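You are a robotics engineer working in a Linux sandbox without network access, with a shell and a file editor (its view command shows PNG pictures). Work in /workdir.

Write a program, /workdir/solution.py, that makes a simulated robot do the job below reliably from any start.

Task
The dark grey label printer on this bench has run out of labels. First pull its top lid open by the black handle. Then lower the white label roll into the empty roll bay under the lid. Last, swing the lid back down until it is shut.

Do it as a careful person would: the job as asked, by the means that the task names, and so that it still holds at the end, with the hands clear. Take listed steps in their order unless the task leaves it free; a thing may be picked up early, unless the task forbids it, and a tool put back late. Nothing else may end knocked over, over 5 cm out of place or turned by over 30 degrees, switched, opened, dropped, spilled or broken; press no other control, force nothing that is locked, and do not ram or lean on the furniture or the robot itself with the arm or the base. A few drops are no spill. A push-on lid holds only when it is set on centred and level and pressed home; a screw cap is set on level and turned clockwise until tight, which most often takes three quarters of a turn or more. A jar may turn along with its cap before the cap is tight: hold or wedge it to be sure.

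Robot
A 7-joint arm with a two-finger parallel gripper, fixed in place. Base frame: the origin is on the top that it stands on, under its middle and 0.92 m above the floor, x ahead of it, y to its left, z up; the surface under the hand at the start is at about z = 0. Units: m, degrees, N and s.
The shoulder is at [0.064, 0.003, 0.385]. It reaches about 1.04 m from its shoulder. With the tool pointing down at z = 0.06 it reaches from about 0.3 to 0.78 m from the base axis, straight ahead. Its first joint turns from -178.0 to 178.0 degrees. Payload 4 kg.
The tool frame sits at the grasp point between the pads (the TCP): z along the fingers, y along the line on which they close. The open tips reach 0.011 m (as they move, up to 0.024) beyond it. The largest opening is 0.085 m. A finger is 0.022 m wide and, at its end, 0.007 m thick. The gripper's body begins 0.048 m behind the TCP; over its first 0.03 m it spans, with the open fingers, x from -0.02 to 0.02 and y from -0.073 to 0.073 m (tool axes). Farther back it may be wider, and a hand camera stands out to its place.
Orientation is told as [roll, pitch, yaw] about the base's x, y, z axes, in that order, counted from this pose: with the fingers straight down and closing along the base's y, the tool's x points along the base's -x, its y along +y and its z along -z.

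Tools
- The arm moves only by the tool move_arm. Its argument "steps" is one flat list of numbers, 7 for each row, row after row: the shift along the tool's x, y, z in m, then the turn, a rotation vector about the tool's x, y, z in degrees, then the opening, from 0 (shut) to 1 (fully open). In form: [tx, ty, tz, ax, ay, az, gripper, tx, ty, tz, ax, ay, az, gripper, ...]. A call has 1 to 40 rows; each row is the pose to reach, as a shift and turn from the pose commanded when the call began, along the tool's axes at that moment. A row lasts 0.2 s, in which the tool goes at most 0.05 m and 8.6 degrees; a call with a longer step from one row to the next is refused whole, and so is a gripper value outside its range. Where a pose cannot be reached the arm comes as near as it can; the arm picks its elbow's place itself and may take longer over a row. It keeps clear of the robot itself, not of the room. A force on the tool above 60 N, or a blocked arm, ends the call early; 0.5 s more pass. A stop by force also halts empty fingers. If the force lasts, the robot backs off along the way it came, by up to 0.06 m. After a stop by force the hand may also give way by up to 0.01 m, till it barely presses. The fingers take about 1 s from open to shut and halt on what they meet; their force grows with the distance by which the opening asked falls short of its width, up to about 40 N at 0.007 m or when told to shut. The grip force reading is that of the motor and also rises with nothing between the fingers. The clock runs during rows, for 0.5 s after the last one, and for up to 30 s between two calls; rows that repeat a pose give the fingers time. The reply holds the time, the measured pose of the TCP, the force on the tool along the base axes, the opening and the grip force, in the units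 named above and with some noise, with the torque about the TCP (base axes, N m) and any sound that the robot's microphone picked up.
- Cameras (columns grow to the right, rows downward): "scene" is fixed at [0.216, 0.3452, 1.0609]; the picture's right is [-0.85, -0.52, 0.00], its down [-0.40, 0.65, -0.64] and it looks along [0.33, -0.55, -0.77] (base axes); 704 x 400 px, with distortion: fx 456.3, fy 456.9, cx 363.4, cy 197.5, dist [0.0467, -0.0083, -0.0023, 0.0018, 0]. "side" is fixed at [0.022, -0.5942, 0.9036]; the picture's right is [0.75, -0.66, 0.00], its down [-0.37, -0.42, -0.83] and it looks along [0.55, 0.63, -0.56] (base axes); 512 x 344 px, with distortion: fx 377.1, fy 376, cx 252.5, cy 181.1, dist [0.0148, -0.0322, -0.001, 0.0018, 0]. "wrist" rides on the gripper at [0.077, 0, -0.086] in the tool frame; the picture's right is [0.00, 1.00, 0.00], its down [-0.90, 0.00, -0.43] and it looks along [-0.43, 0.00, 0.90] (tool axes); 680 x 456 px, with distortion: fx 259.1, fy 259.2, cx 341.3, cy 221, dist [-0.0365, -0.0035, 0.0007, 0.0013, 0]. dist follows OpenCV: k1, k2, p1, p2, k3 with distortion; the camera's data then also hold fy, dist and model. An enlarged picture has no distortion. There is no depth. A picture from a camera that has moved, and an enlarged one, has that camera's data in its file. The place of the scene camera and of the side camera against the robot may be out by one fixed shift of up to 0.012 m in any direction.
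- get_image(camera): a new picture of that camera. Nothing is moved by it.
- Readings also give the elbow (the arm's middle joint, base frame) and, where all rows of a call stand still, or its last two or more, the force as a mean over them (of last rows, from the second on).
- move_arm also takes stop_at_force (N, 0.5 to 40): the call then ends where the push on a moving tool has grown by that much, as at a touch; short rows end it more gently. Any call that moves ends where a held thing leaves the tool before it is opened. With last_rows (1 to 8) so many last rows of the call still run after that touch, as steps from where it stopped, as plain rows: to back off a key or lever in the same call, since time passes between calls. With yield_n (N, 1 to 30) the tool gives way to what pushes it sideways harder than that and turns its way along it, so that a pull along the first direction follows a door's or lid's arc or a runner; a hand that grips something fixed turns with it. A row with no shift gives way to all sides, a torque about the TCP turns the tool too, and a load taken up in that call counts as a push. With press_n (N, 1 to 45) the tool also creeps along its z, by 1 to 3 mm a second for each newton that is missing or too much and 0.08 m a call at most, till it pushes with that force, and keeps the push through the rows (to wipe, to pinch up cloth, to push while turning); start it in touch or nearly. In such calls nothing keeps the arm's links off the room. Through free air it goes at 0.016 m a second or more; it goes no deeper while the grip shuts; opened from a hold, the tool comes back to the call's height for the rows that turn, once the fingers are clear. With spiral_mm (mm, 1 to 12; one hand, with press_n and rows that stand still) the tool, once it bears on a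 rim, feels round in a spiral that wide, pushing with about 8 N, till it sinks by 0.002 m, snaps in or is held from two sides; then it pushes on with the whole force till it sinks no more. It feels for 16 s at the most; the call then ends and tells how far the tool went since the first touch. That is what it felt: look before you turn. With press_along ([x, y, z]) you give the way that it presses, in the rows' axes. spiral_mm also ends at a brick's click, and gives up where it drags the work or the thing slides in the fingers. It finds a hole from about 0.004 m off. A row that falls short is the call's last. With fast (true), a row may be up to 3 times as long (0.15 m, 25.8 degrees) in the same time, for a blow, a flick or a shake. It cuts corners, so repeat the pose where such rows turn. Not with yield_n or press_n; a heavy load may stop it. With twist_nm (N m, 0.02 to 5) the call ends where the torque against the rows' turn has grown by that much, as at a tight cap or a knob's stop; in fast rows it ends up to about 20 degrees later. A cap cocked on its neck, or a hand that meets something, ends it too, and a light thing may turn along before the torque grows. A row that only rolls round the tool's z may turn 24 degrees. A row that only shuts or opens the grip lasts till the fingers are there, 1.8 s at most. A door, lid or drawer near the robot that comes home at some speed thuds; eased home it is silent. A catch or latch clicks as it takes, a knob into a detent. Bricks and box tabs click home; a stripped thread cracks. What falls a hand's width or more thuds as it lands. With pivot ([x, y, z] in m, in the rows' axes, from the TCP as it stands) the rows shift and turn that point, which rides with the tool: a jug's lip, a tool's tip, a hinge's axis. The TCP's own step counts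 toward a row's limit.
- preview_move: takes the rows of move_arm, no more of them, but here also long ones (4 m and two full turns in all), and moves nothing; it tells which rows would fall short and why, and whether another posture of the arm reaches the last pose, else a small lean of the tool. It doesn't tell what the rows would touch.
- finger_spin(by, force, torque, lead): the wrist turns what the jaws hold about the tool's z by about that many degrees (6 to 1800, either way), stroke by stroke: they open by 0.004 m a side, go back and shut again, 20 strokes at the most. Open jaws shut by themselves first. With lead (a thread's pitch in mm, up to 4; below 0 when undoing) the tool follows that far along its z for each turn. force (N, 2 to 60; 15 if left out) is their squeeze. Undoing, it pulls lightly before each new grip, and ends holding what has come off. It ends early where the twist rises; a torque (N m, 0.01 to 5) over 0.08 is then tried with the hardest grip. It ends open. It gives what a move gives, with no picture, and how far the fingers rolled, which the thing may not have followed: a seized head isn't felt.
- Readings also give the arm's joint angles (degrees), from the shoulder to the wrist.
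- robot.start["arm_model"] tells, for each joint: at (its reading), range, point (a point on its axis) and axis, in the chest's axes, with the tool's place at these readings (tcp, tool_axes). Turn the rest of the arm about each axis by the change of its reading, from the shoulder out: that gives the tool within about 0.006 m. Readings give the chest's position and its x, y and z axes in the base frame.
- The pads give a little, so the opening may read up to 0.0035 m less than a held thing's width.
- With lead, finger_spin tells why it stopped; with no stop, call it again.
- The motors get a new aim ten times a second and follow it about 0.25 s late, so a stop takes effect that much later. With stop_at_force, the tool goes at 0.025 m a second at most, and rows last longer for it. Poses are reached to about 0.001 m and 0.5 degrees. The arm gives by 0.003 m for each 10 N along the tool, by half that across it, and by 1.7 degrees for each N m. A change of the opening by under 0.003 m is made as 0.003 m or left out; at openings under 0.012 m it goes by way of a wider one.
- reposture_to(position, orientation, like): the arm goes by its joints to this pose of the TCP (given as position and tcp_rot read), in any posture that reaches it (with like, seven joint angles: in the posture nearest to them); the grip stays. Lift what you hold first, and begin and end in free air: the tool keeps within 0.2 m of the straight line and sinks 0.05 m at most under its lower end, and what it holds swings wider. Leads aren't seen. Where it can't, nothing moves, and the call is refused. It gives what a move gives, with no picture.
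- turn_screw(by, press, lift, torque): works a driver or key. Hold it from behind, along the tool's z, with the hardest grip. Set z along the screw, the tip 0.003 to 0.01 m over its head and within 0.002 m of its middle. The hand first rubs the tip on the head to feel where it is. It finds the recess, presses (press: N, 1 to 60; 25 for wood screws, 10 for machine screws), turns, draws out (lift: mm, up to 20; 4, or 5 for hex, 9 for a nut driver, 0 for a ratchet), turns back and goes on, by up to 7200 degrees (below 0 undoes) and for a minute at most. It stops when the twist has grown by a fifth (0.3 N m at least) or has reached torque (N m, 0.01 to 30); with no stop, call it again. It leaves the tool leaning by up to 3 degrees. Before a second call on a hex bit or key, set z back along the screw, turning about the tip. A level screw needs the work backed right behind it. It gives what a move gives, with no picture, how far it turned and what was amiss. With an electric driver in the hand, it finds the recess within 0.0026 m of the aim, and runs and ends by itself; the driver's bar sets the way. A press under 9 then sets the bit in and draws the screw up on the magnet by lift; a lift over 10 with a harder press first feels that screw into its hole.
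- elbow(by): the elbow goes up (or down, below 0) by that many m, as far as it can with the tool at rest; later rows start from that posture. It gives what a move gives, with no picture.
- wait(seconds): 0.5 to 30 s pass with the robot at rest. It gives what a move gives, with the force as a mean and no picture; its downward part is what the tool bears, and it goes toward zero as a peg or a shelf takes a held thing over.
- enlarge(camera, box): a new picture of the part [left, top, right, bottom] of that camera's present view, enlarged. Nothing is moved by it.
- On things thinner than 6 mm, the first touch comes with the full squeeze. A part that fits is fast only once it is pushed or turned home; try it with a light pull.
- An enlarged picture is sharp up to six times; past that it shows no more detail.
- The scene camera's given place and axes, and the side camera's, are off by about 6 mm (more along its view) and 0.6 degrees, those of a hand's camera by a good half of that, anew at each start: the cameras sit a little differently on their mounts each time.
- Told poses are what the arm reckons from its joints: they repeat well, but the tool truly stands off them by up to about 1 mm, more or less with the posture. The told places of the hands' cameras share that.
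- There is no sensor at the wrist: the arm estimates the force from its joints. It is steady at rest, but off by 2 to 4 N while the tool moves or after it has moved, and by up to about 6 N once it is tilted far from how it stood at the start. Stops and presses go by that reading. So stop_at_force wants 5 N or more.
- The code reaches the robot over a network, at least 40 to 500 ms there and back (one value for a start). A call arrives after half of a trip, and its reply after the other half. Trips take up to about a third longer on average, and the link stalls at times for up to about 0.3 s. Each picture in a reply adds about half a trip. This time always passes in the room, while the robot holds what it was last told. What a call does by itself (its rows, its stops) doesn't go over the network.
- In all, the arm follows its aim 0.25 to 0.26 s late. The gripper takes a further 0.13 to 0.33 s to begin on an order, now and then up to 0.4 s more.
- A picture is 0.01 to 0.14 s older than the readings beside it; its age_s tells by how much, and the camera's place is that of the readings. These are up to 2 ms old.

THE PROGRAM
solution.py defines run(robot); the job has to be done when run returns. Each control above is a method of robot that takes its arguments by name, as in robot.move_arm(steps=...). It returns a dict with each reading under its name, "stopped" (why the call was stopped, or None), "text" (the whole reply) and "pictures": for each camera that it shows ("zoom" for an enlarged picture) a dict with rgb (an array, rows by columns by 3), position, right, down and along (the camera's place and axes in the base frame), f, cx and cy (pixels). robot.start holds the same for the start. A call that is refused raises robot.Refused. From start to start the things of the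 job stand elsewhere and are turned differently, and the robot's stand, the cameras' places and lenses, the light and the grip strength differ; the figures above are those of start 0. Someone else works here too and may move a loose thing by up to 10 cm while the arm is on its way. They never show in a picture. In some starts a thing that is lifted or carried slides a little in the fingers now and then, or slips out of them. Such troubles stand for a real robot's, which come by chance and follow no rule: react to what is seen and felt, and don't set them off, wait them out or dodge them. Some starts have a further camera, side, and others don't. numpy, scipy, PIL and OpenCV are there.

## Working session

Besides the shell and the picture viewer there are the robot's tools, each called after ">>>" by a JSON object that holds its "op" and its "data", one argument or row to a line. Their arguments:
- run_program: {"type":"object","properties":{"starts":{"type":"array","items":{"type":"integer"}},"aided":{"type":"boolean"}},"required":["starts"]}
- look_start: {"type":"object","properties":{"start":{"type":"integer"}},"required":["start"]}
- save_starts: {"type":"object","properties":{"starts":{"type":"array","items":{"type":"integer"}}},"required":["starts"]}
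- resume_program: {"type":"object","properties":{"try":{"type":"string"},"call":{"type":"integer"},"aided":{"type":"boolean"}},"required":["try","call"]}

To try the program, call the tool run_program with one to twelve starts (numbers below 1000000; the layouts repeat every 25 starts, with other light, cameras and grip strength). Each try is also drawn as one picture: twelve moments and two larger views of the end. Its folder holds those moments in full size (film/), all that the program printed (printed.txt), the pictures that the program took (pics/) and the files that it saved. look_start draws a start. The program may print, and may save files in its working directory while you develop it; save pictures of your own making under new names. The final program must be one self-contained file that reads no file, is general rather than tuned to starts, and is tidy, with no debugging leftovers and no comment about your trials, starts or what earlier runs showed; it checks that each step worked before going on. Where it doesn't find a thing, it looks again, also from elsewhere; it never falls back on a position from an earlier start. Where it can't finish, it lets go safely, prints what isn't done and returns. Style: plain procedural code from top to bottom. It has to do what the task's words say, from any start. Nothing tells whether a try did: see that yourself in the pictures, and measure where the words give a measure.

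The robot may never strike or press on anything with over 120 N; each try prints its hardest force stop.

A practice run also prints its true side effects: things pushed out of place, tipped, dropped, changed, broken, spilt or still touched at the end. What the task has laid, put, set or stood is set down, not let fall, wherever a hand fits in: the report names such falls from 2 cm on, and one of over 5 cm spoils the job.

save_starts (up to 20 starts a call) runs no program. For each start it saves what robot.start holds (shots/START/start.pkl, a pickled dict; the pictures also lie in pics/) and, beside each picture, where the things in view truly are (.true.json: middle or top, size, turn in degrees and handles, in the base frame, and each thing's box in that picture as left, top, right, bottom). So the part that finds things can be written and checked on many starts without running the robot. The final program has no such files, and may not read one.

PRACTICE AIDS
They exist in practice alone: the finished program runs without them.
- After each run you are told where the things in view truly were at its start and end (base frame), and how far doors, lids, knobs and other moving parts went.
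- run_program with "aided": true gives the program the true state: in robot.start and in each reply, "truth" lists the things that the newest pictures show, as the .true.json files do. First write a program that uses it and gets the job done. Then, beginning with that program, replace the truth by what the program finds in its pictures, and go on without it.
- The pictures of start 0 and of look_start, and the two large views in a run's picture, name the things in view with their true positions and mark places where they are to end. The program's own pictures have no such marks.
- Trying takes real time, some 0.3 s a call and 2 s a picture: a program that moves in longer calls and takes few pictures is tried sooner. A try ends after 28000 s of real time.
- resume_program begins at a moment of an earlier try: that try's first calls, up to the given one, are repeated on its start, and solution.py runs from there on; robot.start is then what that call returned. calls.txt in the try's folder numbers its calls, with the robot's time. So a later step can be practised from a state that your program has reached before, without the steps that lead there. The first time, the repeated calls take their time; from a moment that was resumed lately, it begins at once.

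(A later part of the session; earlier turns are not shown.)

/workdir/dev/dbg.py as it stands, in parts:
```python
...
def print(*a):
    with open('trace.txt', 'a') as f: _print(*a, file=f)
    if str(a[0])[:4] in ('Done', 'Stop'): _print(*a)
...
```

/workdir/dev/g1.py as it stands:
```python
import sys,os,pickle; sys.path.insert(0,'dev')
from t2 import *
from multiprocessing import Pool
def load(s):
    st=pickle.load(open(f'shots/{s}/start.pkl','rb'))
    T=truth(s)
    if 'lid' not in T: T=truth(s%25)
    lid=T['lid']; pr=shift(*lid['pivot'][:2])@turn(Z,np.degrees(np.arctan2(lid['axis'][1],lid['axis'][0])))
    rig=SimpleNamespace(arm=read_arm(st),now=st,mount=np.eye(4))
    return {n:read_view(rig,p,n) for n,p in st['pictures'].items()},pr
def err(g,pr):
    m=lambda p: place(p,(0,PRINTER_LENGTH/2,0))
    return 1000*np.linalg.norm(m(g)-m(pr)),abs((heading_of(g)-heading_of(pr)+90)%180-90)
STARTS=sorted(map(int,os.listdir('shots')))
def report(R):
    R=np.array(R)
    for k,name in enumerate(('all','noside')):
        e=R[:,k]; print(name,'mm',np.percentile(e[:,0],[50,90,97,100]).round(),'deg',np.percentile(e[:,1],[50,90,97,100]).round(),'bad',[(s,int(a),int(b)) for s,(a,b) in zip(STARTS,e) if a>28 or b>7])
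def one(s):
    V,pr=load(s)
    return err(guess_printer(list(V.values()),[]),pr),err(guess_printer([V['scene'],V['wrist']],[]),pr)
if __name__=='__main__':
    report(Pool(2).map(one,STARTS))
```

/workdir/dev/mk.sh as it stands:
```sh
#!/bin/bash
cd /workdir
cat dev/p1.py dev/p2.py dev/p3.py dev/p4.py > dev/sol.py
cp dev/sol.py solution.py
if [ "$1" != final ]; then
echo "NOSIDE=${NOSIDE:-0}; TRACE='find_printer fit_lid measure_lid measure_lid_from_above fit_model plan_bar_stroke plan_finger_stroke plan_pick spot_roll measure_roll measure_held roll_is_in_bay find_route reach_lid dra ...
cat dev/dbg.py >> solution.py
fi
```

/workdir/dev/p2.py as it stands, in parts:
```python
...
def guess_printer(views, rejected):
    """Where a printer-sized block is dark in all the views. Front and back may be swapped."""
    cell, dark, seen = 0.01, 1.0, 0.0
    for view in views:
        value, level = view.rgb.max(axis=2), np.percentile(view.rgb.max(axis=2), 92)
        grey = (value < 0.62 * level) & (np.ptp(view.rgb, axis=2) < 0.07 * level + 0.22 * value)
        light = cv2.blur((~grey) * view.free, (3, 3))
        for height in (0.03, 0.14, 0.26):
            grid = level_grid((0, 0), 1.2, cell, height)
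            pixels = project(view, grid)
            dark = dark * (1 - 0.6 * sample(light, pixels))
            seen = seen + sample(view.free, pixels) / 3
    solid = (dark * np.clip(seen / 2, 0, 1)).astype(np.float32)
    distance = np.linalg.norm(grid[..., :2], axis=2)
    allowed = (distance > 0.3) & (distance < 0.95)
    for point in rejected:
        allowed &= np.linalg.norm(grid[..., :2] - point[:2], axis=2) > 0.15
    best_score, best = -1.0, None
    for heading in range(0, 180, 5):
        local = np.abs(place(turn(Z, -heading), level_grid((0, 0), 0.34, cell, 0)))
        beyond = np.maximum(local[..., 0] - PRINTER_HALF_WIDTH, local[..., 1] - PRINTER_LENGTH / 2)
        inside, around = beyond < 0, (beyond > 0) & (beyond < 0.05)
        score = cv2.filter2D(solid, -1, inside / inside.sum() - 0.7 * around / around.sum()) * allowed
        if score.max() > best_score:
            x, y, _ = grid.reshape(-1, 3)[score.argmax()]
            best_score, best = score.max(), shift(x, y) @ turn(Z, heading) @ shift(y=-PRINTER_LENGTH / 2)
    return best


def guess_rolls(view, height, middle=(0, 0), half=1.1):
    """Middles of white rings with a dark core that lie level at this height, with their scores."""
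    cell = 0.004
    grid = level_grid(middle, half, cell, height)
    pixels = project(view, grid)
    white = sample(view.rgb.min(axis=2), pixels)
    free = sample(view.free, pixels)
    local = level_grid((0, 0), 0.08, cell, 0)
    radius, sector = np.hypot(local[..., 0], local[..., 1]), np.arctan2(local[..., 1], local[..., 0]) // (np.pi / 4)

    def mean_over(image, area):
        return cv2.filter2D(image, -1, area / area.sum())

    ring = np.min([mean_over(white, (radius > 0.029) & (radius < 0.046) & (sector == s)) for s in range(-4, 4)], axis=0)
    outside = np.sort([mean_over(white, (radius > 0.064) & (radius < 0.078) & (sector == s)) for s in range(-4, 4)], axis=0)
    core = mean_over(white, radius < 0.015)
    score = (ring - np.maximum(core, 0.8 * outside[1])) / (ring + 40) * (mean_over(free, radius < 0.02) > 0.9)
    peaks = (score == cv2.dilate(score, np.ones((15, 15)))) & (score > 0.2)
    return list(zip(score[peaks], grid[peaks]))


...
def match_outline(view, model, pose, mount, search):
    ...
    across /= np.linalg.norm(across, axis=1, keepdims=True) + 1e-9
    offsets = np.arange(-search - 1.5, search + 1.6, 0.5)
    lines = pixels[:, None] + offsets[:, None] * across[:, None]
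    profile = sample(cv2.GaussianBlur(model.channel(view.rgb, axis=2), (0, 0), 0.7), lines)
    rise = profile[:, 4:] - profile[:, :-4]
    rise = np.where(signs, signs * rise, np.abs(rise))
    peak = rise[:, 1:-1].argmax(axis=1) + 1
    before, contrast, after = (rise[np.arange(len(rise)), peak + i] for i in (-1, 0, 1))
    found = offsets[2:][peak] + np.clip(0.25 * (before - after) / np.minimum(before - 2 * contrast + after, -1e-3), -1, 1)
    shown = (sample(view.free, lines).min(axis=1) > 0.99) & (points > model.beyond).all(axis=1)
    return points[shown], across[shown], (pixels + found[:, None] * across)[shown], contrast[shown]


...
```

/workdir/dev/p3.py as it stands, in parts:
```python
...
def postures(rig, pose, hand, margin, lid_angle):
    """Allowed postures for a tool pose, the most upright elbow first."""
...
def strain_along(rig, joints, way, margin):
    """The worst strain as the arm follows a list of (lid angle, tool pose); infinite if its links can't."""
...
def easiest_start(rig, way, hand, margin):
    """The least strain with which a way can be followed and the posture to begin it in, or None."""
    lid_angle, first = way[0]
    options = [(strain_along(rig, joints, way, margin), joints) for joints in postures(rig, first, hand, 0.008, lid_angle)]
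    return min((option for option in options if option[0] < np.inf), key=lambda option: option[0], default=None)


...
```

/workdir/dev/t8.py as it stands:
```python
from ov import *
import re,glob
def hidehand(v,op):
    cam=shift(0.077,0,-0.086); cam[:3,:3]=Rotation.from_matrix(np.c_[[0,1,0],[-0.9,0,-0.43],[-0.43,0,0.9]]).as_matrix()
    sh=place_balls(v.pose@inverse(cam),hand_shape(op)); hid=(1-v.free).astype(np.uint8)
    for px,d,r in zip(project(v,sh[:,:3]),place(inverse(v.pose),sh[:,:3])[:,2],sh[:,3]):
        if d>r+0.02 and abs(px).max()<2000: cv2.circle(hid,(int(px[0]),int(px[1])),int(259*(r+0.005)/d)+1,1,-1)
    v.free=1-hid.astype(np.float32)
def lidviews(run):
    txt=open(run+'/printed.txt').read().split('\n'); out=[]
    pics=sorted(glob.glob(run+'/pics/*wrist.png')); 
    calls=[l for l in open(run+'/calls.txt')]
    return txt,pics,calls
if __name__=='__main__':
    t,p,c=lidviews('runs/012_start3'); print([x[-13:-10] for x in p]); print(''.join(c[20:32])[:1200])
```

```bash
cd /workdir; cat > dev/slides.py <<'EOF'
import sys,re,glob,ast
import numpy as np
from scipy.spatial.transform import Rotation
tot=[]
for run in sorted(glob.glob('runs/01[3-7]*')+glob.glob('runs/02[2-9]*')):
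    f=glob.glob(run+'/**/trace.txt',recursive=True)
    if not f: continue
    ev=[]; last=None; t0=None; p=None; held=False; roll=None; T=0; base=None; tp=None
    for l in open(f[0]):
        m=re.match(r'(\d+) (\w+) t([\d.]+) p(\[[^]]*\]) r(\[[^]]*\]).* op([\d.]+)/([\d.]+)',l)
        mr=re.search(r'TRUE roll (\(.*\))',l)
        if m:
            tp=T; T=float(m.group(3)); p=np.array(ast.literal_eval(m.group(4))); R=Rotation.from_euler('xyz',ast.literal_eval(m.group(5)),degrees=True).as_matrix()
            held=0.03<float(m.group(6))<0.05 and float(m.group(7))>10
            if not held: last=None
        if mr and held:
            c=np.array(ast.literal_eval(mr.group(1))[0]); d=1000*(R.T@(p-c))[2]-52
            if last is None: t0=T; base=d
            elif d-last>3: ev.append(f"{l.split()[1]}@{tp-t0:.0f}-{T-t0:.0f}s:+{d-last:.0f}")
            last=d; end=d-base; dur=T-t0
    if t0 is not None:
        tot.append(end)
        if ev: print(run[5:],f'dur {dur:.0f} total {end:.0f}',ev)
print(len(tot),np.sort(np.round(tot)))
EOF
python3 dev/slides.py
```

```text
013_start11 dur 22 total 8 ['move_a@14-22s:+9']
013_start3 dur 22 total 17 ['repost@2-6s:+11', 'repost@6-9s:+7']
013_start5 dur 21 total 5 ['repost@0-5s:+7']
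013_start9 dur 22 total 7 ['repost@5-8s:+7']
014_start32 dur 20 total 5 ['repost@0-7s:+5']
014_start34 dur 22 total 10 ['repost@5-8s:+7']
014_start35 dur 21 total 3 ['repost@0-5s:+3']
014_start36 dur 21 total 8 ['repost@2-6s:+8']
015_start37 dur 26 total 7 ['repost@9-12s:+7']
015_start52 dur 25 total 11 ['repost@6-12s:+5', 'repost@12-14s:+7']
015_start61 dur 22 total 9 ['repost@2-6s:+4', 'repost@6-9s:+5']
017_start75 dur 22 total 26 ['repost@0-4s:+11', 'repost@6-9s:+8', 'move_a@14-22s:+7']
017_start78 dur 26 total 3 ['move_a@18-26s:+3']
017_start83 dur 26 total 6 ['repost@8-11s:+4']
017_start86 dur 24 total 5 ['repost@10-12s:+5']
017_start87 dur 26 total 5 ['move_a@17-26s:+6']
022_start100 dur 21 total 7 ['repost@6-8s:+5']
022_start103 dur 23 total 17 ['repost@2-7s:+6', 'repost@7-10s:+4', 'repost@10-12s:+6']
022_start109 dur 23 total 6 ['repost@2-6s:+6']
022_start111 dur 22 total 14 ['repost@6-8s:+5', 'move_a@14-22s:+6']
023_start125 dur 26 total 11 ['repost@7-9s:+5', 'repost@9-12s:+6']
023_start126 dur 29 total 12 ['repost@8-12s:+8', 'repost@12-14s:+4']
023_start128 dur 25 total 6 ['move_a@16-25s:+6']
023_start130 dur 26 total 6 ['repost@11-14s:+6']
69 [-3. -1.  0.  0.  0. -0. -0. -0. -0.  0.  0.  0. -0. -0. -0. -0. -0.  0.
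  0.  0.  0.  0.  0.  0. -0.  0.  0.  0.  0.  0.  0.  0.  1.  1.  1.  1.
  1.  1.  1.  1.  1.  1.  1.  2.  3.  3.  3.  5.  5.  5.  5.  6.  6.  6.
  6.  7.  7.  7.  8.  8.  9. 10. 11. 11. 12. 14. 17. 17. 26.]
```

```bash
cd /workdir; dev/mk.sh; echo "KINDS=['blocked']" >> solution.py; cat dev/inject.py >> solution.py; python3 -c "import solution"
```

```text
(no output)
```

>>> {"op": "run_program", "data": {
  "starts": [150,158],
  "aided": true
}}

```text
start 150: the program ran to its end; ended at 197 s after 104 calls; force stops 0; side effects: none; picture: runs/024_start150/film.png
truly, at the start (base frame, m): invoice label printer lid middle [0.65, -0.08, 0.261], turned to -0.0 degrees (shut 0.0, open 100.0); label roll middle [0.423, -0.077, 0.052], turned 135.0 degrees
truly, at the end (base frame, m): invoice label printer lid middle [0.65, -0.215, 0.41], turned to 91.6 degrees (shut 0.0, open 100.0); label roll middle [0.423, -0.077, 0.052], turned 133.0 degrees; invoice label printer roll bay top [0.65, -0.092, 0.09], turned 180.0 degrees
truly, parts that move: invoice label printer lid turns from 0 (shut) to 100 (open) degrees: -0 at the start, -0 to 91.6 on the way, 91.6 at the end
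Stopped: the roll did not get into the bay. Not done: put the roll in the bay, shut the lid.

start 158: the program ran to its end; ended at 110 s after 65 calls; force stops 0; side effects: none; picture: runs/024_start158/film.png
truly, at the start (base frame, m): invoice label printer lid middle [0.545, -0.375, 0.261], turned to -0.0 degrees (shut 0.0, open 100.0); label roll middle [0.382, 0.069, 0.052], turned 30.0 degrees
truly, at the end (base frame, m): invoice label printer lid middle [0.449, -0.47, 0.41], turned to 91.6 degrees (shut 0.0, open 100.0); label roll middle [0.382, 0.07, 0.052], turned 31.0 degrees; flattened carton middle [0.757, 0.162, 0.004], turned -35.0 degrees; invoice label printer print button middle [0.757, -0.162, 0.151], slid to -0.0 (shut 0.0, open 0.004)
truly, parts that move: invoice label printer lid turns from 0 (shut) to 100 (open) degrees: -0 at the start, -0 to 91.6 on the way, 91.6 at the end; invoice label printer print button slides from 0 (shut) to 4 (open) mm: -0 at the start, -0 to -0 on the way, -0 at the end; invoice label printer power switch turns from 0 (shut) to 90 (open) degrees: -0 at the start, -0 to -0 on the way, -0 at the end
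Stopped: the roll did not get into the bay. Not done: put the roll in the bay, shut the lid.
```

```bash
cd /workdir; dev/mk.sh final; python3 -m pyflakes solution.py 2>&1 | head; awk 'length>120{print FILENAME":"FNR": "length}' solution.py; python3 - <<'EOF'
import ast,re
src=open('/workdir/solution.py').read(); t=ast.parse(src)
names=[]
for n in t.body:
    if isinstance(n,(ast.FunctionDef,ast.ClassDef)): names.append(n.name)
    elif isinstance(n,ast.Assign):
        for x in ast.walk(n.targets[0]):
            if isinstance(x,ast.Name): names.append(x.id)
    elif isinstance(n,(ast.Import,ast.ImportFrom)): names+= [a.asname or a.name for a in n.names]
used={}
for x in ast.walk(t):
    if isinstance(x,ast.Name) and isinstance(x.ctx,ast.Load): used[x.id]=used.get(x.id,0)+1
print('unused',[n for n in names if n not in used])
print('dups',[n for n in set(names) if names.count(n)>1])
# locals shadowing module names, unused args/locals
for f in ast.walk(t):
    if isinstance(f,ast.FunctionDef):
        st={x.id for x in ast.walk(f) if isinstance(x,ast.Name) and isinstance(x.ctx,ast.Store)}|{a.arg for a in f.args.args}
        ld={x.id for x in ast.walk(f) if isinstance(x,ast.Name) and isinstance(x.ctx,ast.Load)}
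        if st-ld-{'_'}: print(f.name,'unused local',st-ld-{'_'})
        if st&set(names): print(f.name,'shadows',st&set(names))
print(len(src.split('\n')),'lines'); print([l for l in src.split('\n') if re.search(r'open\(|print\(|truth|pickle|start \d|trial|earlier',l)])
EOF
```

```text
python3.13: No module named pyflakes
solution.py:292: 124
solution.py:360: 122
solution.py:446: 123
unused ['run']
dups []
guess_printer shadows {'allowed'}
1032 lines
['            print(f"Stopped: {reason}. Not done: {\', \'.join(name for name, _ in steps[index:])}.")', '    print("Done: the roll stands in the bay and the lid is shut.")']
```

```bash
cd /workdir; python3 - <<'EOF'
p='dev/p2.py'; s=open(p).read()
s=s.replace("""    allowed = (distance > 0.3) & (distance < 0.95)
    for point in rejected:
        allowed &= np""","""    possible = (distance > 0.3) & (distance < 0.95)
    for point in rejected:
        possible &= np""").replace("around.sum()) * allowed","around.sum()) * possible")
old=s[s.index("    ring = np.min([mean_over"):s.index("    core = mean_over")]
new="""    def sector_means(inner, outer):
        return [mean_over(white, (radius > inner) & (radius < outer) & (sector == s)) for s in range(-4, 4)]

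    ring = np.min(sector_means(0.029, 0.046), axis=0)
    outside = np.sort(sector_means(0.064, 0.078), axis=0)
"""
s=s.replace(old,new)
s=s.replace("""    found = offsets[2:][peak] + np.clip(0.25 * (before - after) / np.minimum(before - 2 * contrast + after, -1e-3), -1, 1)
""","""    bend = np.minimum(before - 2 * contrast + after, -1e-3)
    found = offsets[2:][peak] + np.clip(0.25 * (before - after) / bend, -1, 1)
""")
open(p,'w').write(s)
p='dev/p3.py'; s=open(p).read()
s=s.replace("""    options = [(strain_along(rig, joints, way, margin), joints) for joints in postures(rig, first, hand, 0.008, lid_angle)]
""","""    options = [(strain_along(rig, joints, way, margin), joints)
               for joints in postures(rig, first, hand, 0.008, lid_angle)]
""")
open(p,'w').write(s)
EOF
dev/mk.sh final; awk 'length>120{print FILENAME":"FNR": "length}' solution.py; OMP_NUM_THREADS=1 python3 dev/g1.py | tail -2; ls dev; dev/mk.sh
```

```text
all mm [ 9. 17. 21. 25.] deg [0. 0. 0. 0.] bad []
noside mm [ 9. 19. 22. 25.] deg [0. 0. 0. 5.] bad []
cam0.py
dbg.py
e1.py
e2.py
e3.py
e4.py
e5.py
e6.py
fing.py
g1.py
g2.py
inject.py
kin0.py
lib0.py
lidv.py
lidv2.py
lidv3.py
mk.sh
mont.py
ov.py
p1.py
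p2.py
p3.py
p4.py
slides.py
sol.py
sum.py
t1.py
t2.py
t3.py
t4.py
t5.py
t6.py
t7.py
t8.py
t9.py
tr.sh
v1
vis.py
```

>>> {"op": "run_program", "data": {
  "starts": [151,152,153,154,155,156,157,159,160,161,162,175]
}}

```text
start 151: the program ran to its end; ended at 176 s after 70 calls; force stops 0; side effects: none; picture: runs/025_start151/film.png
truly, at the start (base frame, m): invoice label printer lid middle [0.516, 0.403, 0.261], turned to -0.0 degrees (shut 0.0, open 100.0); label roll middle [0.29, -0.13, 0.052], turned -123.0 degrees
truly, at the end (base frame, m): invoice label printer lid middle [0.516, 0.403, 0.261], turned to -0.0 degrees (shut 0.0, open 100.0); label roll middle [0.524, 0.398, 0.142], turned 26.0 degrees
truly, parts that move: invoice label printer lid turns from 0 (shut) to 100 (open) degrees: -0 at the start, -0 to 91.4 on the way, -0 at the end
Done: the roll stands in the bay and the lid is shut.

start 152: the program ran to its end; ended at 166 s after 67 calls; force stops 0; side effects: none; picture: runs/025_start152/film.png
truly, at the start (base frame, m): invoice label printer lid middle [0.587, 0.191, 0.261], turned to -0.0 degrees (shut 0.0, open 100.0); label roll middle [0.324, 0.058, 0.052], turned -71.0 degrees
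truly, at the end (base frame, m): invoice label printer lid middle [0.587, 0.191, 0.261], turned to -0.0 degrees (shut 0.0, open 100.0); label roll middle [0.596, 0.184, 0.142], turned 49.0 degrees
truly, parts that move: invoice label printer lid turns from 0 (shut) to 100 (open) degrees: -0 at the start, -0 to 87.7 on the way, -0 at the end; invoice label printer print button slides from 0 (shut) to 4 (open) mm: -0 at the start, -0 to -0 on the way, -0 at the end; invoice label printer power switch turns from 0 (shut) to 90 (open) degrees: -0 at the start, -0 to -0 on the way, -0 at the end
Done: the roll stands in the bay and the lid is shut.

start 153: the program ran to its end; ended at 184 s after 81 calls; force stops 0; side effects: none; picture: runs/025_start153/film.png
truly, at the start (base frame, m): invoice label printer lid middle [0.445, 0.304, 0.261], turned to -0.0 degrees (shut 0.0, open 100.0); label roll middle [0.685, 0.15, 0.052], turned -170.0 degrees
truly, at the end (base frame, m): invoice label printer lid middle [0.445, 0.304, 0.261], turned to -0.0 degrees (shut 0.0, open 100.0); label roll middle [0.453, 0.312, 0.142], turned 128.0 degrees
truly, parts that move: invoice label printer lid turns from 0 (shut) to 100 (open) degrees: -0 at the start, -0 to 91.2 on the way, -0 at the end; invoice label printer print button slides from 0 (shut) to 4 (open) mm: -0 at the start, -0 to -0 on the way, -0 at the end; invoice label printer power switch turns from 0 (shut) to 90 (open) degrees: -0 at the start, -0 to -0 on the way, -0 at the end
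Done: the roll stands in the bay and the lid is shut.

start 154: the program ran to its end; ended at 191 s after 84 calls; force stops 0; side effects: none; picture: runs/025_start154/film.png
truly, at the start (base frame, m): invoice label printer lid middle [0.658, 0.191, 0.261], turned to -0.0 degrees (shut 0.0, open 100.0); label roll middle [0.515, -0.106, 0.052], turned 125.0 degrees
truly, at the end (base frame, m): invoice label printer lid middle [0.658, 0.191, 0.261], turned to -0.0 degrees (shut 0.0, open 100.0); label roll middle [0.666, 0.182, 0.142], turned -173.0 degrees
truly, parts that move: invoice label printer lid turns from 0 (shut) to 100 (open) degrees: -0 at the start, -0 to 91.1 on the way, -0 at the end
Done: the roll stands in the bay and the lid is shut.

start 155: the program ran to its end; ended at 194 s after 85 calls; force stops 0; side effects: none; picture: runs/025_start155/film.png
truly, at the start (base frame, m): invoice label printer lid middle [0.53, 0.1, 0.261], turned to -0.0 degrees (shut 0.0, open 100.0); label roll middle [0.571, -0.28, 0.052], turned 158.0 degrees
truly, at the end (base frame, m): invoice label printer lid middle [0.53, 0.1, 0.261], turned to -0.0 degrees (shut 0.0, open 100.0); label roll middle [0.541, 0.099, 0.142], turned 98.0 degrees
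truly, parts that move: invoice label printer lid turns from 0 (shut) to 100 (open) degrees: -0 at the start, -0 to 91.2 on the way, -0 at the end
Done: the roll stands in the bay and the lid is shut.

start 156: the program ran to its end; ended at 211 s after 95 calls; force stops 0; side effects: none; picture: runs/025_start156/film.png
truly, at the start (base frame, m): invoice label printer lid middle [0.516, -0.233, 0.261], turned to -0.0 degrees (shut 0.0, open 100.0); label roll middle [0.008, -0.814, 0.052], turned -9.0 degrees
truly, at the end (base frame, m): invoice label printer lid middle [0.516, -0.233, 0.261], turned to -0.0 degrees (shut 0.0, open 100.0); label roll middle [0.525, -0.24, 0.142], turned -7.0 degrees
truly, parts that move: invoice label printer lid turns from 0 (shut) to 100 (open) degrees: -0 at the start, -0 to 90.9 on the way, -0 at the end
Done: the roll stands in the bay and the lid is shut.

start 157: the program ran to its end; ended at 173 s after 80 calls; force stops 0; side effects: none; picture: runs/025_start157/film.png
truly, at the start (base frame, m): invoice label printer lid middle [0.445, 0.304, 0.261], turned to -0.0 degrees (shut 0.0, open 100.0); label roll middle [0.59, 0.016, 0.052], turned 172.0 degrees
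truly, at the end (base frame, m): invoice label printer lid middle [0.445, 0.304, 0.261], turned to -0.0 degrees (shut 0.0, open 100.0); label roll middle [0.453, 0.312, 0.142], turned 126.0 degrees
truly, parts that move: invoice label printer lid turns from 0 (shut) to 100 (open) degrees: -0 at the start, -0 to 91 on the way, -0 at the end
Done: the roll stands in the bay and the lid is shut.

start 159: the program ran to its end; ended at 192 s after 82 calls; force stops 0; side effects: none; picture: runs/025_start159/film.png
truly, at the start (base frame, m): invoice label printer lid middle [0.445, 0.304, 0.261], turned to -0.0 degrees (shut 0.0, open 100.0); label roll middle [0.745, -0.05, 0.052], turned -175.0 degrees
truly, at the end (base frame, m): invoice label printer lid middle [0.445, 0.304, 0.261], turned to -0.0 degrees (shut 0.0, open 100.0); label roll middle [0.453, 0.31, 0.142], turned -40.0 degrees
truly, parts that move: invoice label printer lid turns from 0 (shut) to 100 (open) degrees: -0 at the start, -0 to 91.1 on the way, -0 at the end
Done: the roll stands in the bay and the lid is shut.

start 160: the program ran to its end; ended at 180 s after 83 calls; force stops 0; side effects: none; picture: runs/025_start160/film.png
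truly, at the start (base frame, m): invoice label printer lid middle [0.445, 0.304, 0.261], turned to -0.0 degrees (shut 0.0, open 100.0); label roll middle [0.581, -0.197, 0.052], turned -83.0 degrees
truly, at the end (base frame, m): invoice label printer lid middle [0.445, 0.304, 0.261], turned to -0.0 degrees (shut 0.0, open 100.0); label roll middle [0.453, 0.312, 0.142], turned 64.0 degrees
truly, parts that move: invoice label printer lid turns from 0 (shut) to 100 (open) degrees: -0 at the start, -0 to 90.8 on the way, -0 at the end; invoice label printer power switch turns from 0 (shut) to 90 (open) degrees: -0 at the start, -0 to -0 on the way, -0 at the end
Done: the roll stands in the bay and the lid is shut.

start 161: the program ran to its end; ended at 212 s after 99 calls; force stops 0; side effects: none; picture: runs/025_start161/film.png
truly, at the start (base frame, m): invoice label printer lid middle [0.304, 0.516, 0.261], turned to -0.0 degrees (shut 0.0, open 100.0); label roll middle [0.837, -0.06, 0.052], turned -60.0 degrees
truly, at the end (base frame, m): invoice label printer lid middle [0.304, 0.516, 0.261], turned to -0.0 degrees (shut 0.0, open 100.0); label roll middle [0.313, 0.525, 0.142], turned -60.0 degrees
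truly, parts that move: invoice label printer lid turns from 0 (shut) to 100 (open) degrees: -0 at the start, -0 to 90.6 on the way, -0 at the end; invoice label printer print button slides from 0 (shut) to 4 (open) mm: -0 at the start, -0 to -0 on the way, -0 at the end; invoice label printer power switch turns from 0 (shut) to 90 (open) degrees: -0 at the start, -0 to -0 on the way, -0 at the end
Done: the roll stands in the bay and the lid is shut.

start 162: the program ran to its end; ended at 164 s after 68 calls; force stops 0; side effects: none; picture: runs/025_start162/film.png
truly, at the start (base frame, m): invoice label printer lid middle [0.516, 0.333, 0.261], turned to -0.0 degrees (shut 0.0, open 100.0); label roll middle [0.348, 0.016, 0.052], turned 8.0 degrees
truly, at the end (base frame, m): invoice label printer lid middle [0.516, 0.333, 0.261], turned to -0.0 degrees (shut 0.0, open 100.0); label roll middle [0.524, 0.324, 0.142], turned 128.0 degrees
truly, parts that move: invoice label printer lid turns from 0 (shut) to 100 (open) degrees: -0 at the start, -0 to 91.2 on the way, -0 at the end
Done: the roll stands in the bay and the lid is shut.

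start 175: the program ran to its end; ended at 159 s after 67 calls; force stops 0; side effects: none; picture: runs/025_start175/film.png
truly, at the start (base frame, m): invoice label printer lid middle [0.65, -0.08, 0.261], turned to -0.0 degrees (shut 0.0, open 100.0); label roll middle [0.423, -0.077, 0.052], turned 135.0 degrees
truly, at the end (base frame, m): invoice label printer lid middle [0.65, -0.08, 0.261], turned to -0.0 degrees (shut 0.0, open 100.0); label roll middle [0.65, -0.092, 0.142], turned 73.0 degrees
truly, parts that move: invoice label printer lid turns from 0 (shut) to 100 (open) degrees: -0 at the start, -0 to 91.5 on the way, -0 at the end
Done: the roll stands in the bay and the lid is shut.
```

```bash
cd /workdir; python3 dev/sum.py 'runs/025*' | cut -c1-230; dev/mk.sh final; cmp solution.py dev/sol.py && md5sum solution.py; tail -5 solution.py
```

```text
025_start151 | lid None:91.7(0.70) | lid None:0.0(0.91,hi) | grip  | sh .99 .81 .50 .93 .81
025_start152 | lid None:87.7(0.82) | lid None:0.0(0.76,hi) | grip  | sh .00 .96 .96 .88 .79
025_start153 | lid None:70.3(0.43) | lid None:91.3(0.93) | lid None:64.6(0.86) | lid None:0.8(0.69,hi) | grip  | sh .00 .92 .93 .89 .75
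025_start154 | lid None:77.3(0.84) | lid None:91.1(0.77) | lid None:70.7(0.78) | lid None:0.0(0.54,hi) | grip  | sh .00 .89 .96 .96 .84
025_start155 | lid None:70.0(0.65) | lid None:91.6(0.73) | lid None:62.8(0.73) | lid None:0.5(0.66,hi) | grip  | sh .00 .97 .96 .95 .79
025_start156 | lid None:70.0(0.73) | lid None:91.1(0.79) | drawn | lid None:64.6(0.80) | lid None:0.0(0.61,hi) | grip  | sh .00 .91 .99 .83 .95 .94 .83
025_start157 | lid None:69.9(0.76) | lid None:91.2(0.93) | lid None:64.6(0.72) | lid None:0.6(0.89,hi) | grip  | sh .00 .92 .92 .97 .79
025_start159 | lid None:70.4(0.48) | lid None:91.7(0.82) | lid None:63.3(0.79) | lid None:0.6(0.67,hi) | grip  | sh .00 .90 .96 .94 .76
025_start160 | lid None:70.7(0.60) | lid None:91.1(0.92) | lid None:64.6(0.85) | lid None:0.4(0.71,hi) | grip  | sh .00 .91 .99 .93 .83
025_start161 | lid None:66.0(0.62) | lid None:91.1(0.66) | drawn | lid None:60.4(0.82) | lid None:0.0(0.58,hi) | grip  | sh .00 .98 .00 .97 .97 .99 .81
025_start162 | lid None:91.3(0.78) | lid None:0.0(0.94,hi) | grip  | sh .00 .91 .95 .96 .84
025_start175 | lid None:91.5(0.70) | lid None:0.0(0.94,hi) | grip  | sh .00 .90 .96 .92 .83
d035a106c306b83f7ea31645575aecde  solution.py
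        except (Stuck, robot.Refused) as reason:
            print(f"Stopped: {reason}. Not done: {', '.join(name for name, _ in steps[index:])}.")
            let_go(rig)
            return
    print("Done: the roll stands in the bay and the lid is shut.")
```

>>> {"op": "run_program", "data": {
  "starts": [13,14,15,16,17,18,19,20,21,22,23,24]
}}

```text
start 13: the program ran to its end; ended at 160 s after 66 calls; force stops 0; side effects: none; picture: runs/026_start13/film.png
truly, at the start (base frame, m): invoice label printer lid middle [0.7, 0.07, 0.261], turned to -0.0 degrees (shut 0.0, open 100.0); label roll middle [0.381, 0.289, 0.052], turned -71.0 degrees
truly, at the end (base frame, m): invoice label printer lid middle [0.7, 0.07, 0.261], turned to -0.0 degrees (shut 0.0, open 100.0); label roll middle [0.702, 0.061, 0.142], turned -115.0 degrees
truly, parts that move: invoice label printer lid turns from 0 (shut) to 100 (open) degrees: -0 at the start, -0 to 91.2 on the way, -0 at the end; invoice label printer print button slides from 0 (shut) to 4 (open) mm: -0 at the start, -0 to -0 on the way, -0 at the end; invoice label printer power switch turns from 0 (shut) to 90 (open) degrees: -0 at the start, -0 to -0 on the way, -0 at the end
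Done: the roll stands in the bay and the lid is shut.

start 14: the program ran to its end; ended at 70 s after 25 calls; force stops 0; side effects: none; picture: runs/026_start14/film.png
truly, at the start (base frame, m): invoice label printer lid middle [0.657, 0.474, 0.261], turned to -0.0 degrees (shut 0.0, open 100.0); label roll middle [0.395, 0.136, 0.052], turned -39.0 degrees
truly, at the end (base frame, m): invoice label printer lid middle [0.706, 0.426, 0.391], turned to 62.8 degrees (shut 0.0, open 100.0); label roll middle [0.395, 0.136, 0.052], turned -39.0 degrees
truly, parts that move: invoice label printer lid turns from 0 (shut) to 100 (open) degrees: -0 at the start, -0 to 62.8 on the way, 62.8 at the end; invoice label printer print button slides from 0 (shut) to 4 (open) mm: -0 at the start, -0 to -0 on the way, -0 at the end; invoice label printer power switch turns from 0 (shut) to 90 (open) degrees: -0 at the start, -0 to -0 on the way, -0 at the end
Stopped: the lid did not come open. Not done: open the lid, put the roll in the bay, shut the lid.

start 15: the program ran to its end; ended at 194 s after 82 calls; force stops 0; side effects: none; picture: runs/026_start15/film.png
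truly, at the start (base frame, m): invoice label printer lid middle [0.445, 0.304, 0.261], turned to -0.0 degrees (shut 0.0, open 100.0); label roll middle [0.717, -0.225, 0.052], turned 118.0 degrees
truly, at the end (base frame, m): invoice label printer lid middle [0.445, 0.304, 0.261], turned to -0.0 degrees (shut 0.0, open 100.0); label roll middle [0.454, 0.313, 0.142], turned -92.0 degrees
truly, parts that move: invoice label printer lid turns from 0 (shut) to 100 (open) degrees: -0 at the start, -0 to 91.3 on the way, -0 at the end; invoice label printer power switch turns from 0 (shut) to 90 (open) degrees: -0 at the start, -0 to -0 on the way, -0 at the end
Done: the roll stands in the bay and the lid is shut.

start 16: the program ran to its end; ended at 208 s after 82 calls; force stops 0; side effects: none; picture: runs/026_start16/film.png
truly, at the start (base frame, m): invoice label printer lid middle [0.445, 0.304, 0.261], turned to -0.0 degrees (shut 0.0, open 100.0); label roll middle [0.491, -0.137, 0.052], turned -161.0 degrees
truly, at the end (base frame, m): invoice label printer lid middle [0.445, 0.304, 0.261], turned to -0.0 degrees (shut 0.0, open 100.0); label roll middle [0.455, 0.313, 0.142], turned -11.0 degrees
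truly, parts that move: invoice label printer lid turns from 0 (shut) to 100 (open) degrees: -0 at the start, -0 to 91 on the way, -0 at the end
Done: the roll stands in the bay and the lid is shut.

start 17: the program ran to its end; ended at 212 s after 85 calls; force stops 0; side effects: none; picture: runs/026_start17/film.png
truly, at the start (base frame, m): invoice label printer lid middle [0.445, 0.375, 0.261], turned to -0.0 degrees (shut 0.0, open 100.0); label roll middle [0.746, -0.057, 0.052], turned 106.0 degrees
truly, at the end (base frame, m): invoice label printer lid middle [0.445, 0.375, 0.261], turned to -0.0 degrees (shut 0.0, open 100.0); label roll middle [0.454, 0.381, 0.142], turned -117.0 degrees
truly, parts that move: invoice label printer lid turns from 0 (shut) to 100 (open) degrees: -0 at the start, -0 to 91.5 on the way, -0 at the end
Done: the roll stands in the bay and the lid is shut.

start 18: the program ran to its end; ended at 162 s after 65 calls; force stops 0; side effects: none; picture: runs/026_start18/film.png
truly, at the start (base frame, m): invoice label printer lid middle [0.55, 0.12, 0.261], turned to -0.0 degrees (shut 0.0, open 100.0); label roll middle [0.331, 0.366, 0.052], turned 42.0 degrees
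truly, at the end (base frame, m): invoice label printer lid middle [0.55, 0.12, 0.261], turned to -0.0 degrees (shut 0.0, open 100.0); label roll middle [0.552, 0.109, 0.142], turned -33.0 degrees
truly, parts that move: invoice label printer lid turns from 0 (shut) to 100 (open) degrees: -0 at the start, -0 to 91.5 on the way, -0 at the end; invoice label printer print button slides from 0 (shut) to 4 (open) mm: -0 at the start, -0 to -0 on the way, -0 at the end; invoice label printer power switch turns from 0 (shut) to 90 (open) degrees: -0 at the start, -0 to -0 on the way, -0 at the end
Done: the roll stands in the bay and the lid is shut.

start 19: the program ran to its end; ended at 189 s after 82 calls; force stops 0; side effects: none; picture: runs/026_start19/film.png
truly, at the start (base frame, m): invoice label printer lid middle [0.445, 0.304, 0.261], turned to -0.0 degrees (shut 0.0, open 100.0); label roll middle [0.645, 0.048, 0.052], turned 157.0 degrees
truly, at the end (base frame, m): invoice label printer lid middle [0.445, 0.304, 0.261], turned to -0.0 degrees (shut 0.0, open 100.0); label roll middle [0.455, 0.311, 0.142], turned 112.0 degrees
truly, parts that move: invoice label printer lid turns from 0 (shut) to 100 (open) degrees: -0 at the start, -0 to 91.2 on the way, -0 at the end; invoice label printer power switch turns from 0 (shut) to 90 (open) degrees: -0 at the start, -0 to -0 on the way, -0 at the end
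Done: the roll stands in the bay and the lid is shut.

start 20: the program ran to its end; ended at 194 s after 85 calls; force stops 0; side effects: none; picture: runs/026_start20/film.png
truly, at the start (base frame, m): invoice label printer lid middle [0.445, 0.375, 0.261], turned to -0.0 degrees (shut 0.0, open 100.0); label roll middle [0.687, 0.065, 0.052], turned -93.0 degrees
truly, at the end (base frame, m): invoice label printer lid middle [0.445, 0.375, 0.261], turned to -0.0 degrees (shut 0.0, open 100.0); label roll middle [0.454, 0.382, 0.142], turned -138.0 degrees
truly, parts that move: invoice label printer lid turns from 0 (shut) to 100 (open) degrees: -0 at the start, -0 to 91.2 on the way, -0 at the end
Done: the roll stands in the bay and the lid is shut.

start 21: the program ran to its end; ended at 154 s after 68 calls; force stops 0; side effects: none; picture: runs/026_start21/film.png
truly, at the start (base frame, m): invoice label printer lid middle [0.516, 0.332, 0.261], turned to -0.0 degrees (shut 0.0, open 100.0); label roll middle [0.332, 0.013, 0.052], turned -66.0 degrees
truly, at the end (base frame, m): invoice label printer lid middle [0.516, 0.332, 0.261], turned to -0.0 degrees (shut 0.0, open 100.0); label roll middle [0.523, 0.325, 0.142], turned 53.0 degrees
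truly, parts that move: invoice label printer lid turns from 0 (shut) to 100 (open) degrees: -0 at the start, -0 to 91.7 on the way, -0 at the end
Done: the roll stands in the bay and the lid is shut.

start 22: the program ran to its end; ended at 149 s after 66 calls; force stops 0; side effects: none; picture: runs/026_start22/film.png
truly, at the start (base frame, m): invoice label printer lid middle [0.65, 0.12, 0.261], turned to -0.0 degrees (shut 0.0, open 100.0); label roll middle [0.399, 0.284, 0.052], turned -32.0 degrees
truly, at the end (base frame, m): invoice label printer lid middle [0.65, 0.12, 0.261], turned to -0.0 degrees (shut 0.0, open 100.0); label roll middle [0.65, 0.109, 0.142], turned -76.0 degrees
truly, parts that move: invoice label printer lid turns from 0 (shut) to 100 (open) degrees: -0 at the start, -0 to 92.1 on the way, -0 at the end
Done: the roll stands in the bay and the lid is shut.

start 23: the program ran to its end; ended at 162 s after 69 calls; force stops 0; side effects: none; picture: runs/026_start23/film.png
truly, at the start (base frame, m): invoice label printer lid middle [0.587, 0.191, 0.261], turned to -0.0 degrees (shut 0.0, open 100.0); label roll middle [0.29, -0.126, 0.052], turned 176.0 degrees
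truly, at the end (base frame, m): invoice label printer lid middle [0.587, 0.191, 0.261], turned to -0.0 degrees (shut 0.0, open 100.0); label roll middle [0.594, 0.183, 0.142], turned -34.0 degrees
truly, parts that move: invoice label printer lid turns from 0 (shut) to 100 (open) degrees: -0 at the start, -0 to 87.5 on the way, -0 at the end
Done: the roll stands in the bay and the lid is shut.

start 24: the program ran to its end; ended at 157 s after 66 calls; force stops 0; side effects: none; picture: runs/026_start24/film.png
truly, at the start (base frame, m): invoice label printer lid middle [0.65, 0.12, 0.261], turned to -0.0 degrees (shut 0.0, open 100.0); label roll middle [0.346, 0.398, 0.052], turned -130.0 degrees
truly, at the end (base frame, m): invoice label printer lid middle [0.65, 0.12, 0.261], turned to -0.0 degrees (shut 0.0, open 100.0); label roll middle [0.651, 0.11, 0.142], turned 171.0 degrees
truly, parts that move: invoice label printer lid turns from 0 (shut) to 100 (open) degrees: -0 at the start, -0 to 91.6 on the way, -0 at the end; invoice label printer print button slides from 0 (shut) to 4 (open) mm: -0 at the start, -0 to -0 on the way, -0 at the end; invoice label printer power switch turns from 0 (shut) to 90 (open) degrees: -0 at the start, -0 to -0 on the way, -0 at the end
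Done: the roll stands in the bay and the lid is shut.
```

View /workdir/runs/026_start14/film.png

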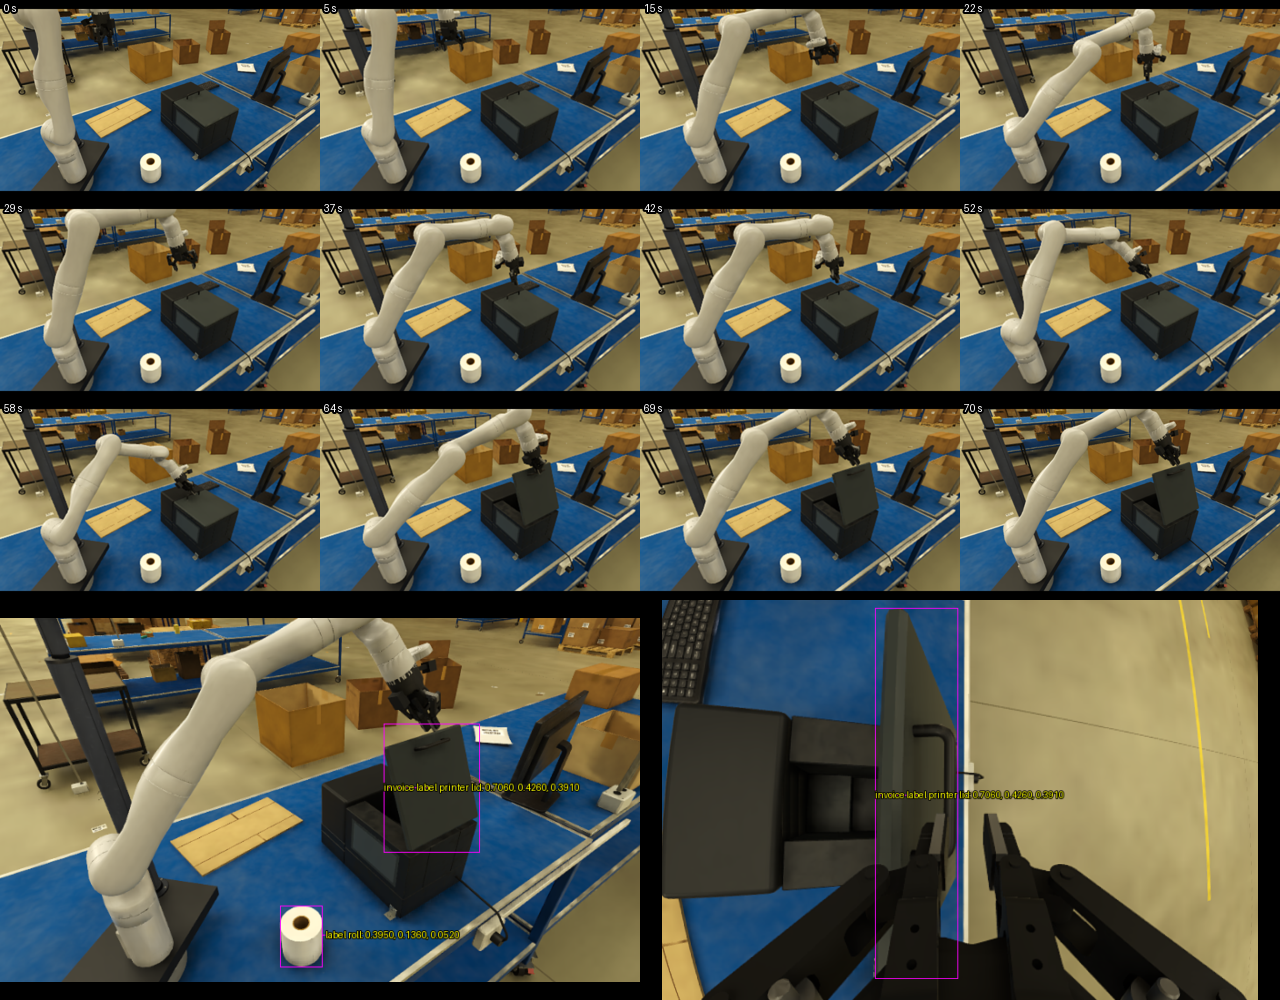

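```bash
cd /workdir; cp solution.py dev/final_026.py; cat runs/026_start14/calls.txt | cut -c1-200; cat dev/t2.py; head -40 dev/t9.py
```

```text
1 5.2 s reposture_to
2 10.2 s reposture_to
3 15.2 s reposture_to
4 16.4 s wait
5 16.6 s get_image
6 22.2 s reposture_to
7 23.4 s wait
8 23.6 s get_image
9 29.4 s reposture_to
10 30.7 s wait
11 30.9 s get_image
12 36.6 s reposture_to
13 37.9 s wait
14 38.1 s get_image
15 41.8 s move_arm
16 46.8 s reposture_to
17 51.5 s reposture_to
18 52.8 s reposture_to
19 56.1 s move_arm
20 57.7 s move_arm
21 64.0 s move_arm
22 65.9 s move_arm
23 68.0 s move_arm
24 69.3 s wait
25 69.5 s get_image
import sys,pickle,json,time; sys.path.insert(0,'dev')
from sol import *
np.set_printoptions(precision=0,suppress=True)
def truth(s):
    out={}
    for c in ('wrist','scene','side'):
        try:
            for t in json.load(open(f'shots/{s}/pics/000_{c}.true.json'))['things']: out[t['name'].split()[-1]]=t
        except FileNotFoundError: pass
    return out
def mkrig(s):
    st=pickle.load(open(f'shots/{s}/start.pkl','rb')); T=truth(s); lid=T['lid']
    pr=shift(*lid['pivot'][:2])@turn(Z,np.degrees(np.arctan2(lid['axis'][1],lid['axis'][0])))
    return SimpleNamespace(arm=read_arm(st),now=st,mount=np.eye(4),printer=pr,lid=0.0,held=None),T
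if __name__=='__main__':
  for s in map(int,sys.argv[1:]):
    rig,T=mkrig(s); t=time.time()
    D=lambda k: {**{n:(round(float(c.cell_contents))) for n,c in zip(k.hold.__code__.co_freevars,k.hold.__closure__) if n in('lean','tilt','side')},'end':float(k.end),'tip':k.tip_over,'strain':round(k.strain),'q':k.joints}
    sw=plan_bar_stroke(rig,True); print(s,D(sw)); rig.lid=sw.end; rig.aim=sw.hold(sw.end); rig.now=dict(rig.now)
    if rig.lid<86:
        sw=plan_finger_stroke(rig,np.arange(92,rig.lid+3,-2),False); print('    push',D(sw)); rig.lid=sw.end
    r=plan_pick(rig,shift(*T['roll']['centre'][:2],0.104)); print('    pick',round(heading_of(r[0])),r[1:],plan_lowering(rig,roll_grip(r[1])))
    sw=plan_bar_stroke(rig,False)
    if sw.start!=rig.lid:
        sw=plan_finger_stroke(rig,[sw.start-6],True); print('    pull',D(sw)); rig.lid=sw.end; sw=plan_bar_stroke(rig,False)
    print('    shut',sw.start,D(sw),f'{time.time()-t:.1f}s')
from t8 import *
pr=from_step(np.array([0.5436,0.4032,-0.0003,0,0,135.3303])); mount=from_step(np.array([-0.0018,-0.0002,-0.0026,-0.0899,-0.1423,-0.0521]))
ims=[]
for n,a,op in (('035',69.9,0.021),('041',69.9,0.085),('050',90.9,0.085),('100',63.3,0.085),('105',63.3,0.021),('091',90.9,0.085)):
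    v=lview(f'runs/012_start3/pics/{n}_wrist.png'); hidehand(v,op); v.pose=v.pose@mount
    ims.append(draw(v,LID_MODEL,lid_pose(pr,a),search=3,sc=1))
grid(ims,2,'pics/a.png')
```

>>> {"op": "save_starts", "data": {
  "starts": [13,14,15,16,17,18,19,20,21,22,23,24]
}}

```text
shots/13: start.pkl, pics/000_scene.true.json, pics/000_wrist.true.json, pics/000_side.true.json
shots/14: start.pkl, pics/000_scene.true.json, pics/000_wrist.true.json, pics/000_side.true.json
shots/15: start.pkl, pics/000_scene.true.json, pics/000_wrist.true.json, pics/000_side.true.json
shots/16: start.pkl, pics/000_scene.true.json, pics/000_wrist.true.json, pics/000_side.true.json
shots/17: start.pkl, pics/000_scene.true.json, pics/000_wrist.true.json, pics/000_side.true.json
shots/18: start.pkl, pics/000_scene.true.json, pics/000_wrist.true.json, pics/000_side.true.json
shots/19: start.pkl, pics/000_scene.true.json, pics/000_wrist.true.json, pics/000_side.true.json
shots/20: start.pkl, pics/000_scene.true.json, pics/000_wrist.true.json, pics/000_side.true.json
shots/21: start.pkl, pics/000_scene.true.json, pics/000_wrist.true.json, pics/000_side.true.json
shots/22: start.pkl, pics/000_scene.true.json, pics/000_wrist.true.json, pics/000_side.true.json
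shots/23: start.pkl, pics/000_scene.true.json, pics/000_wrist.true.json, pics/000_side.true.json
shots/24: start.pkl, pics/000_scene.true.json, pics/000_wrist.true.json, pics/000_side.true.json
```

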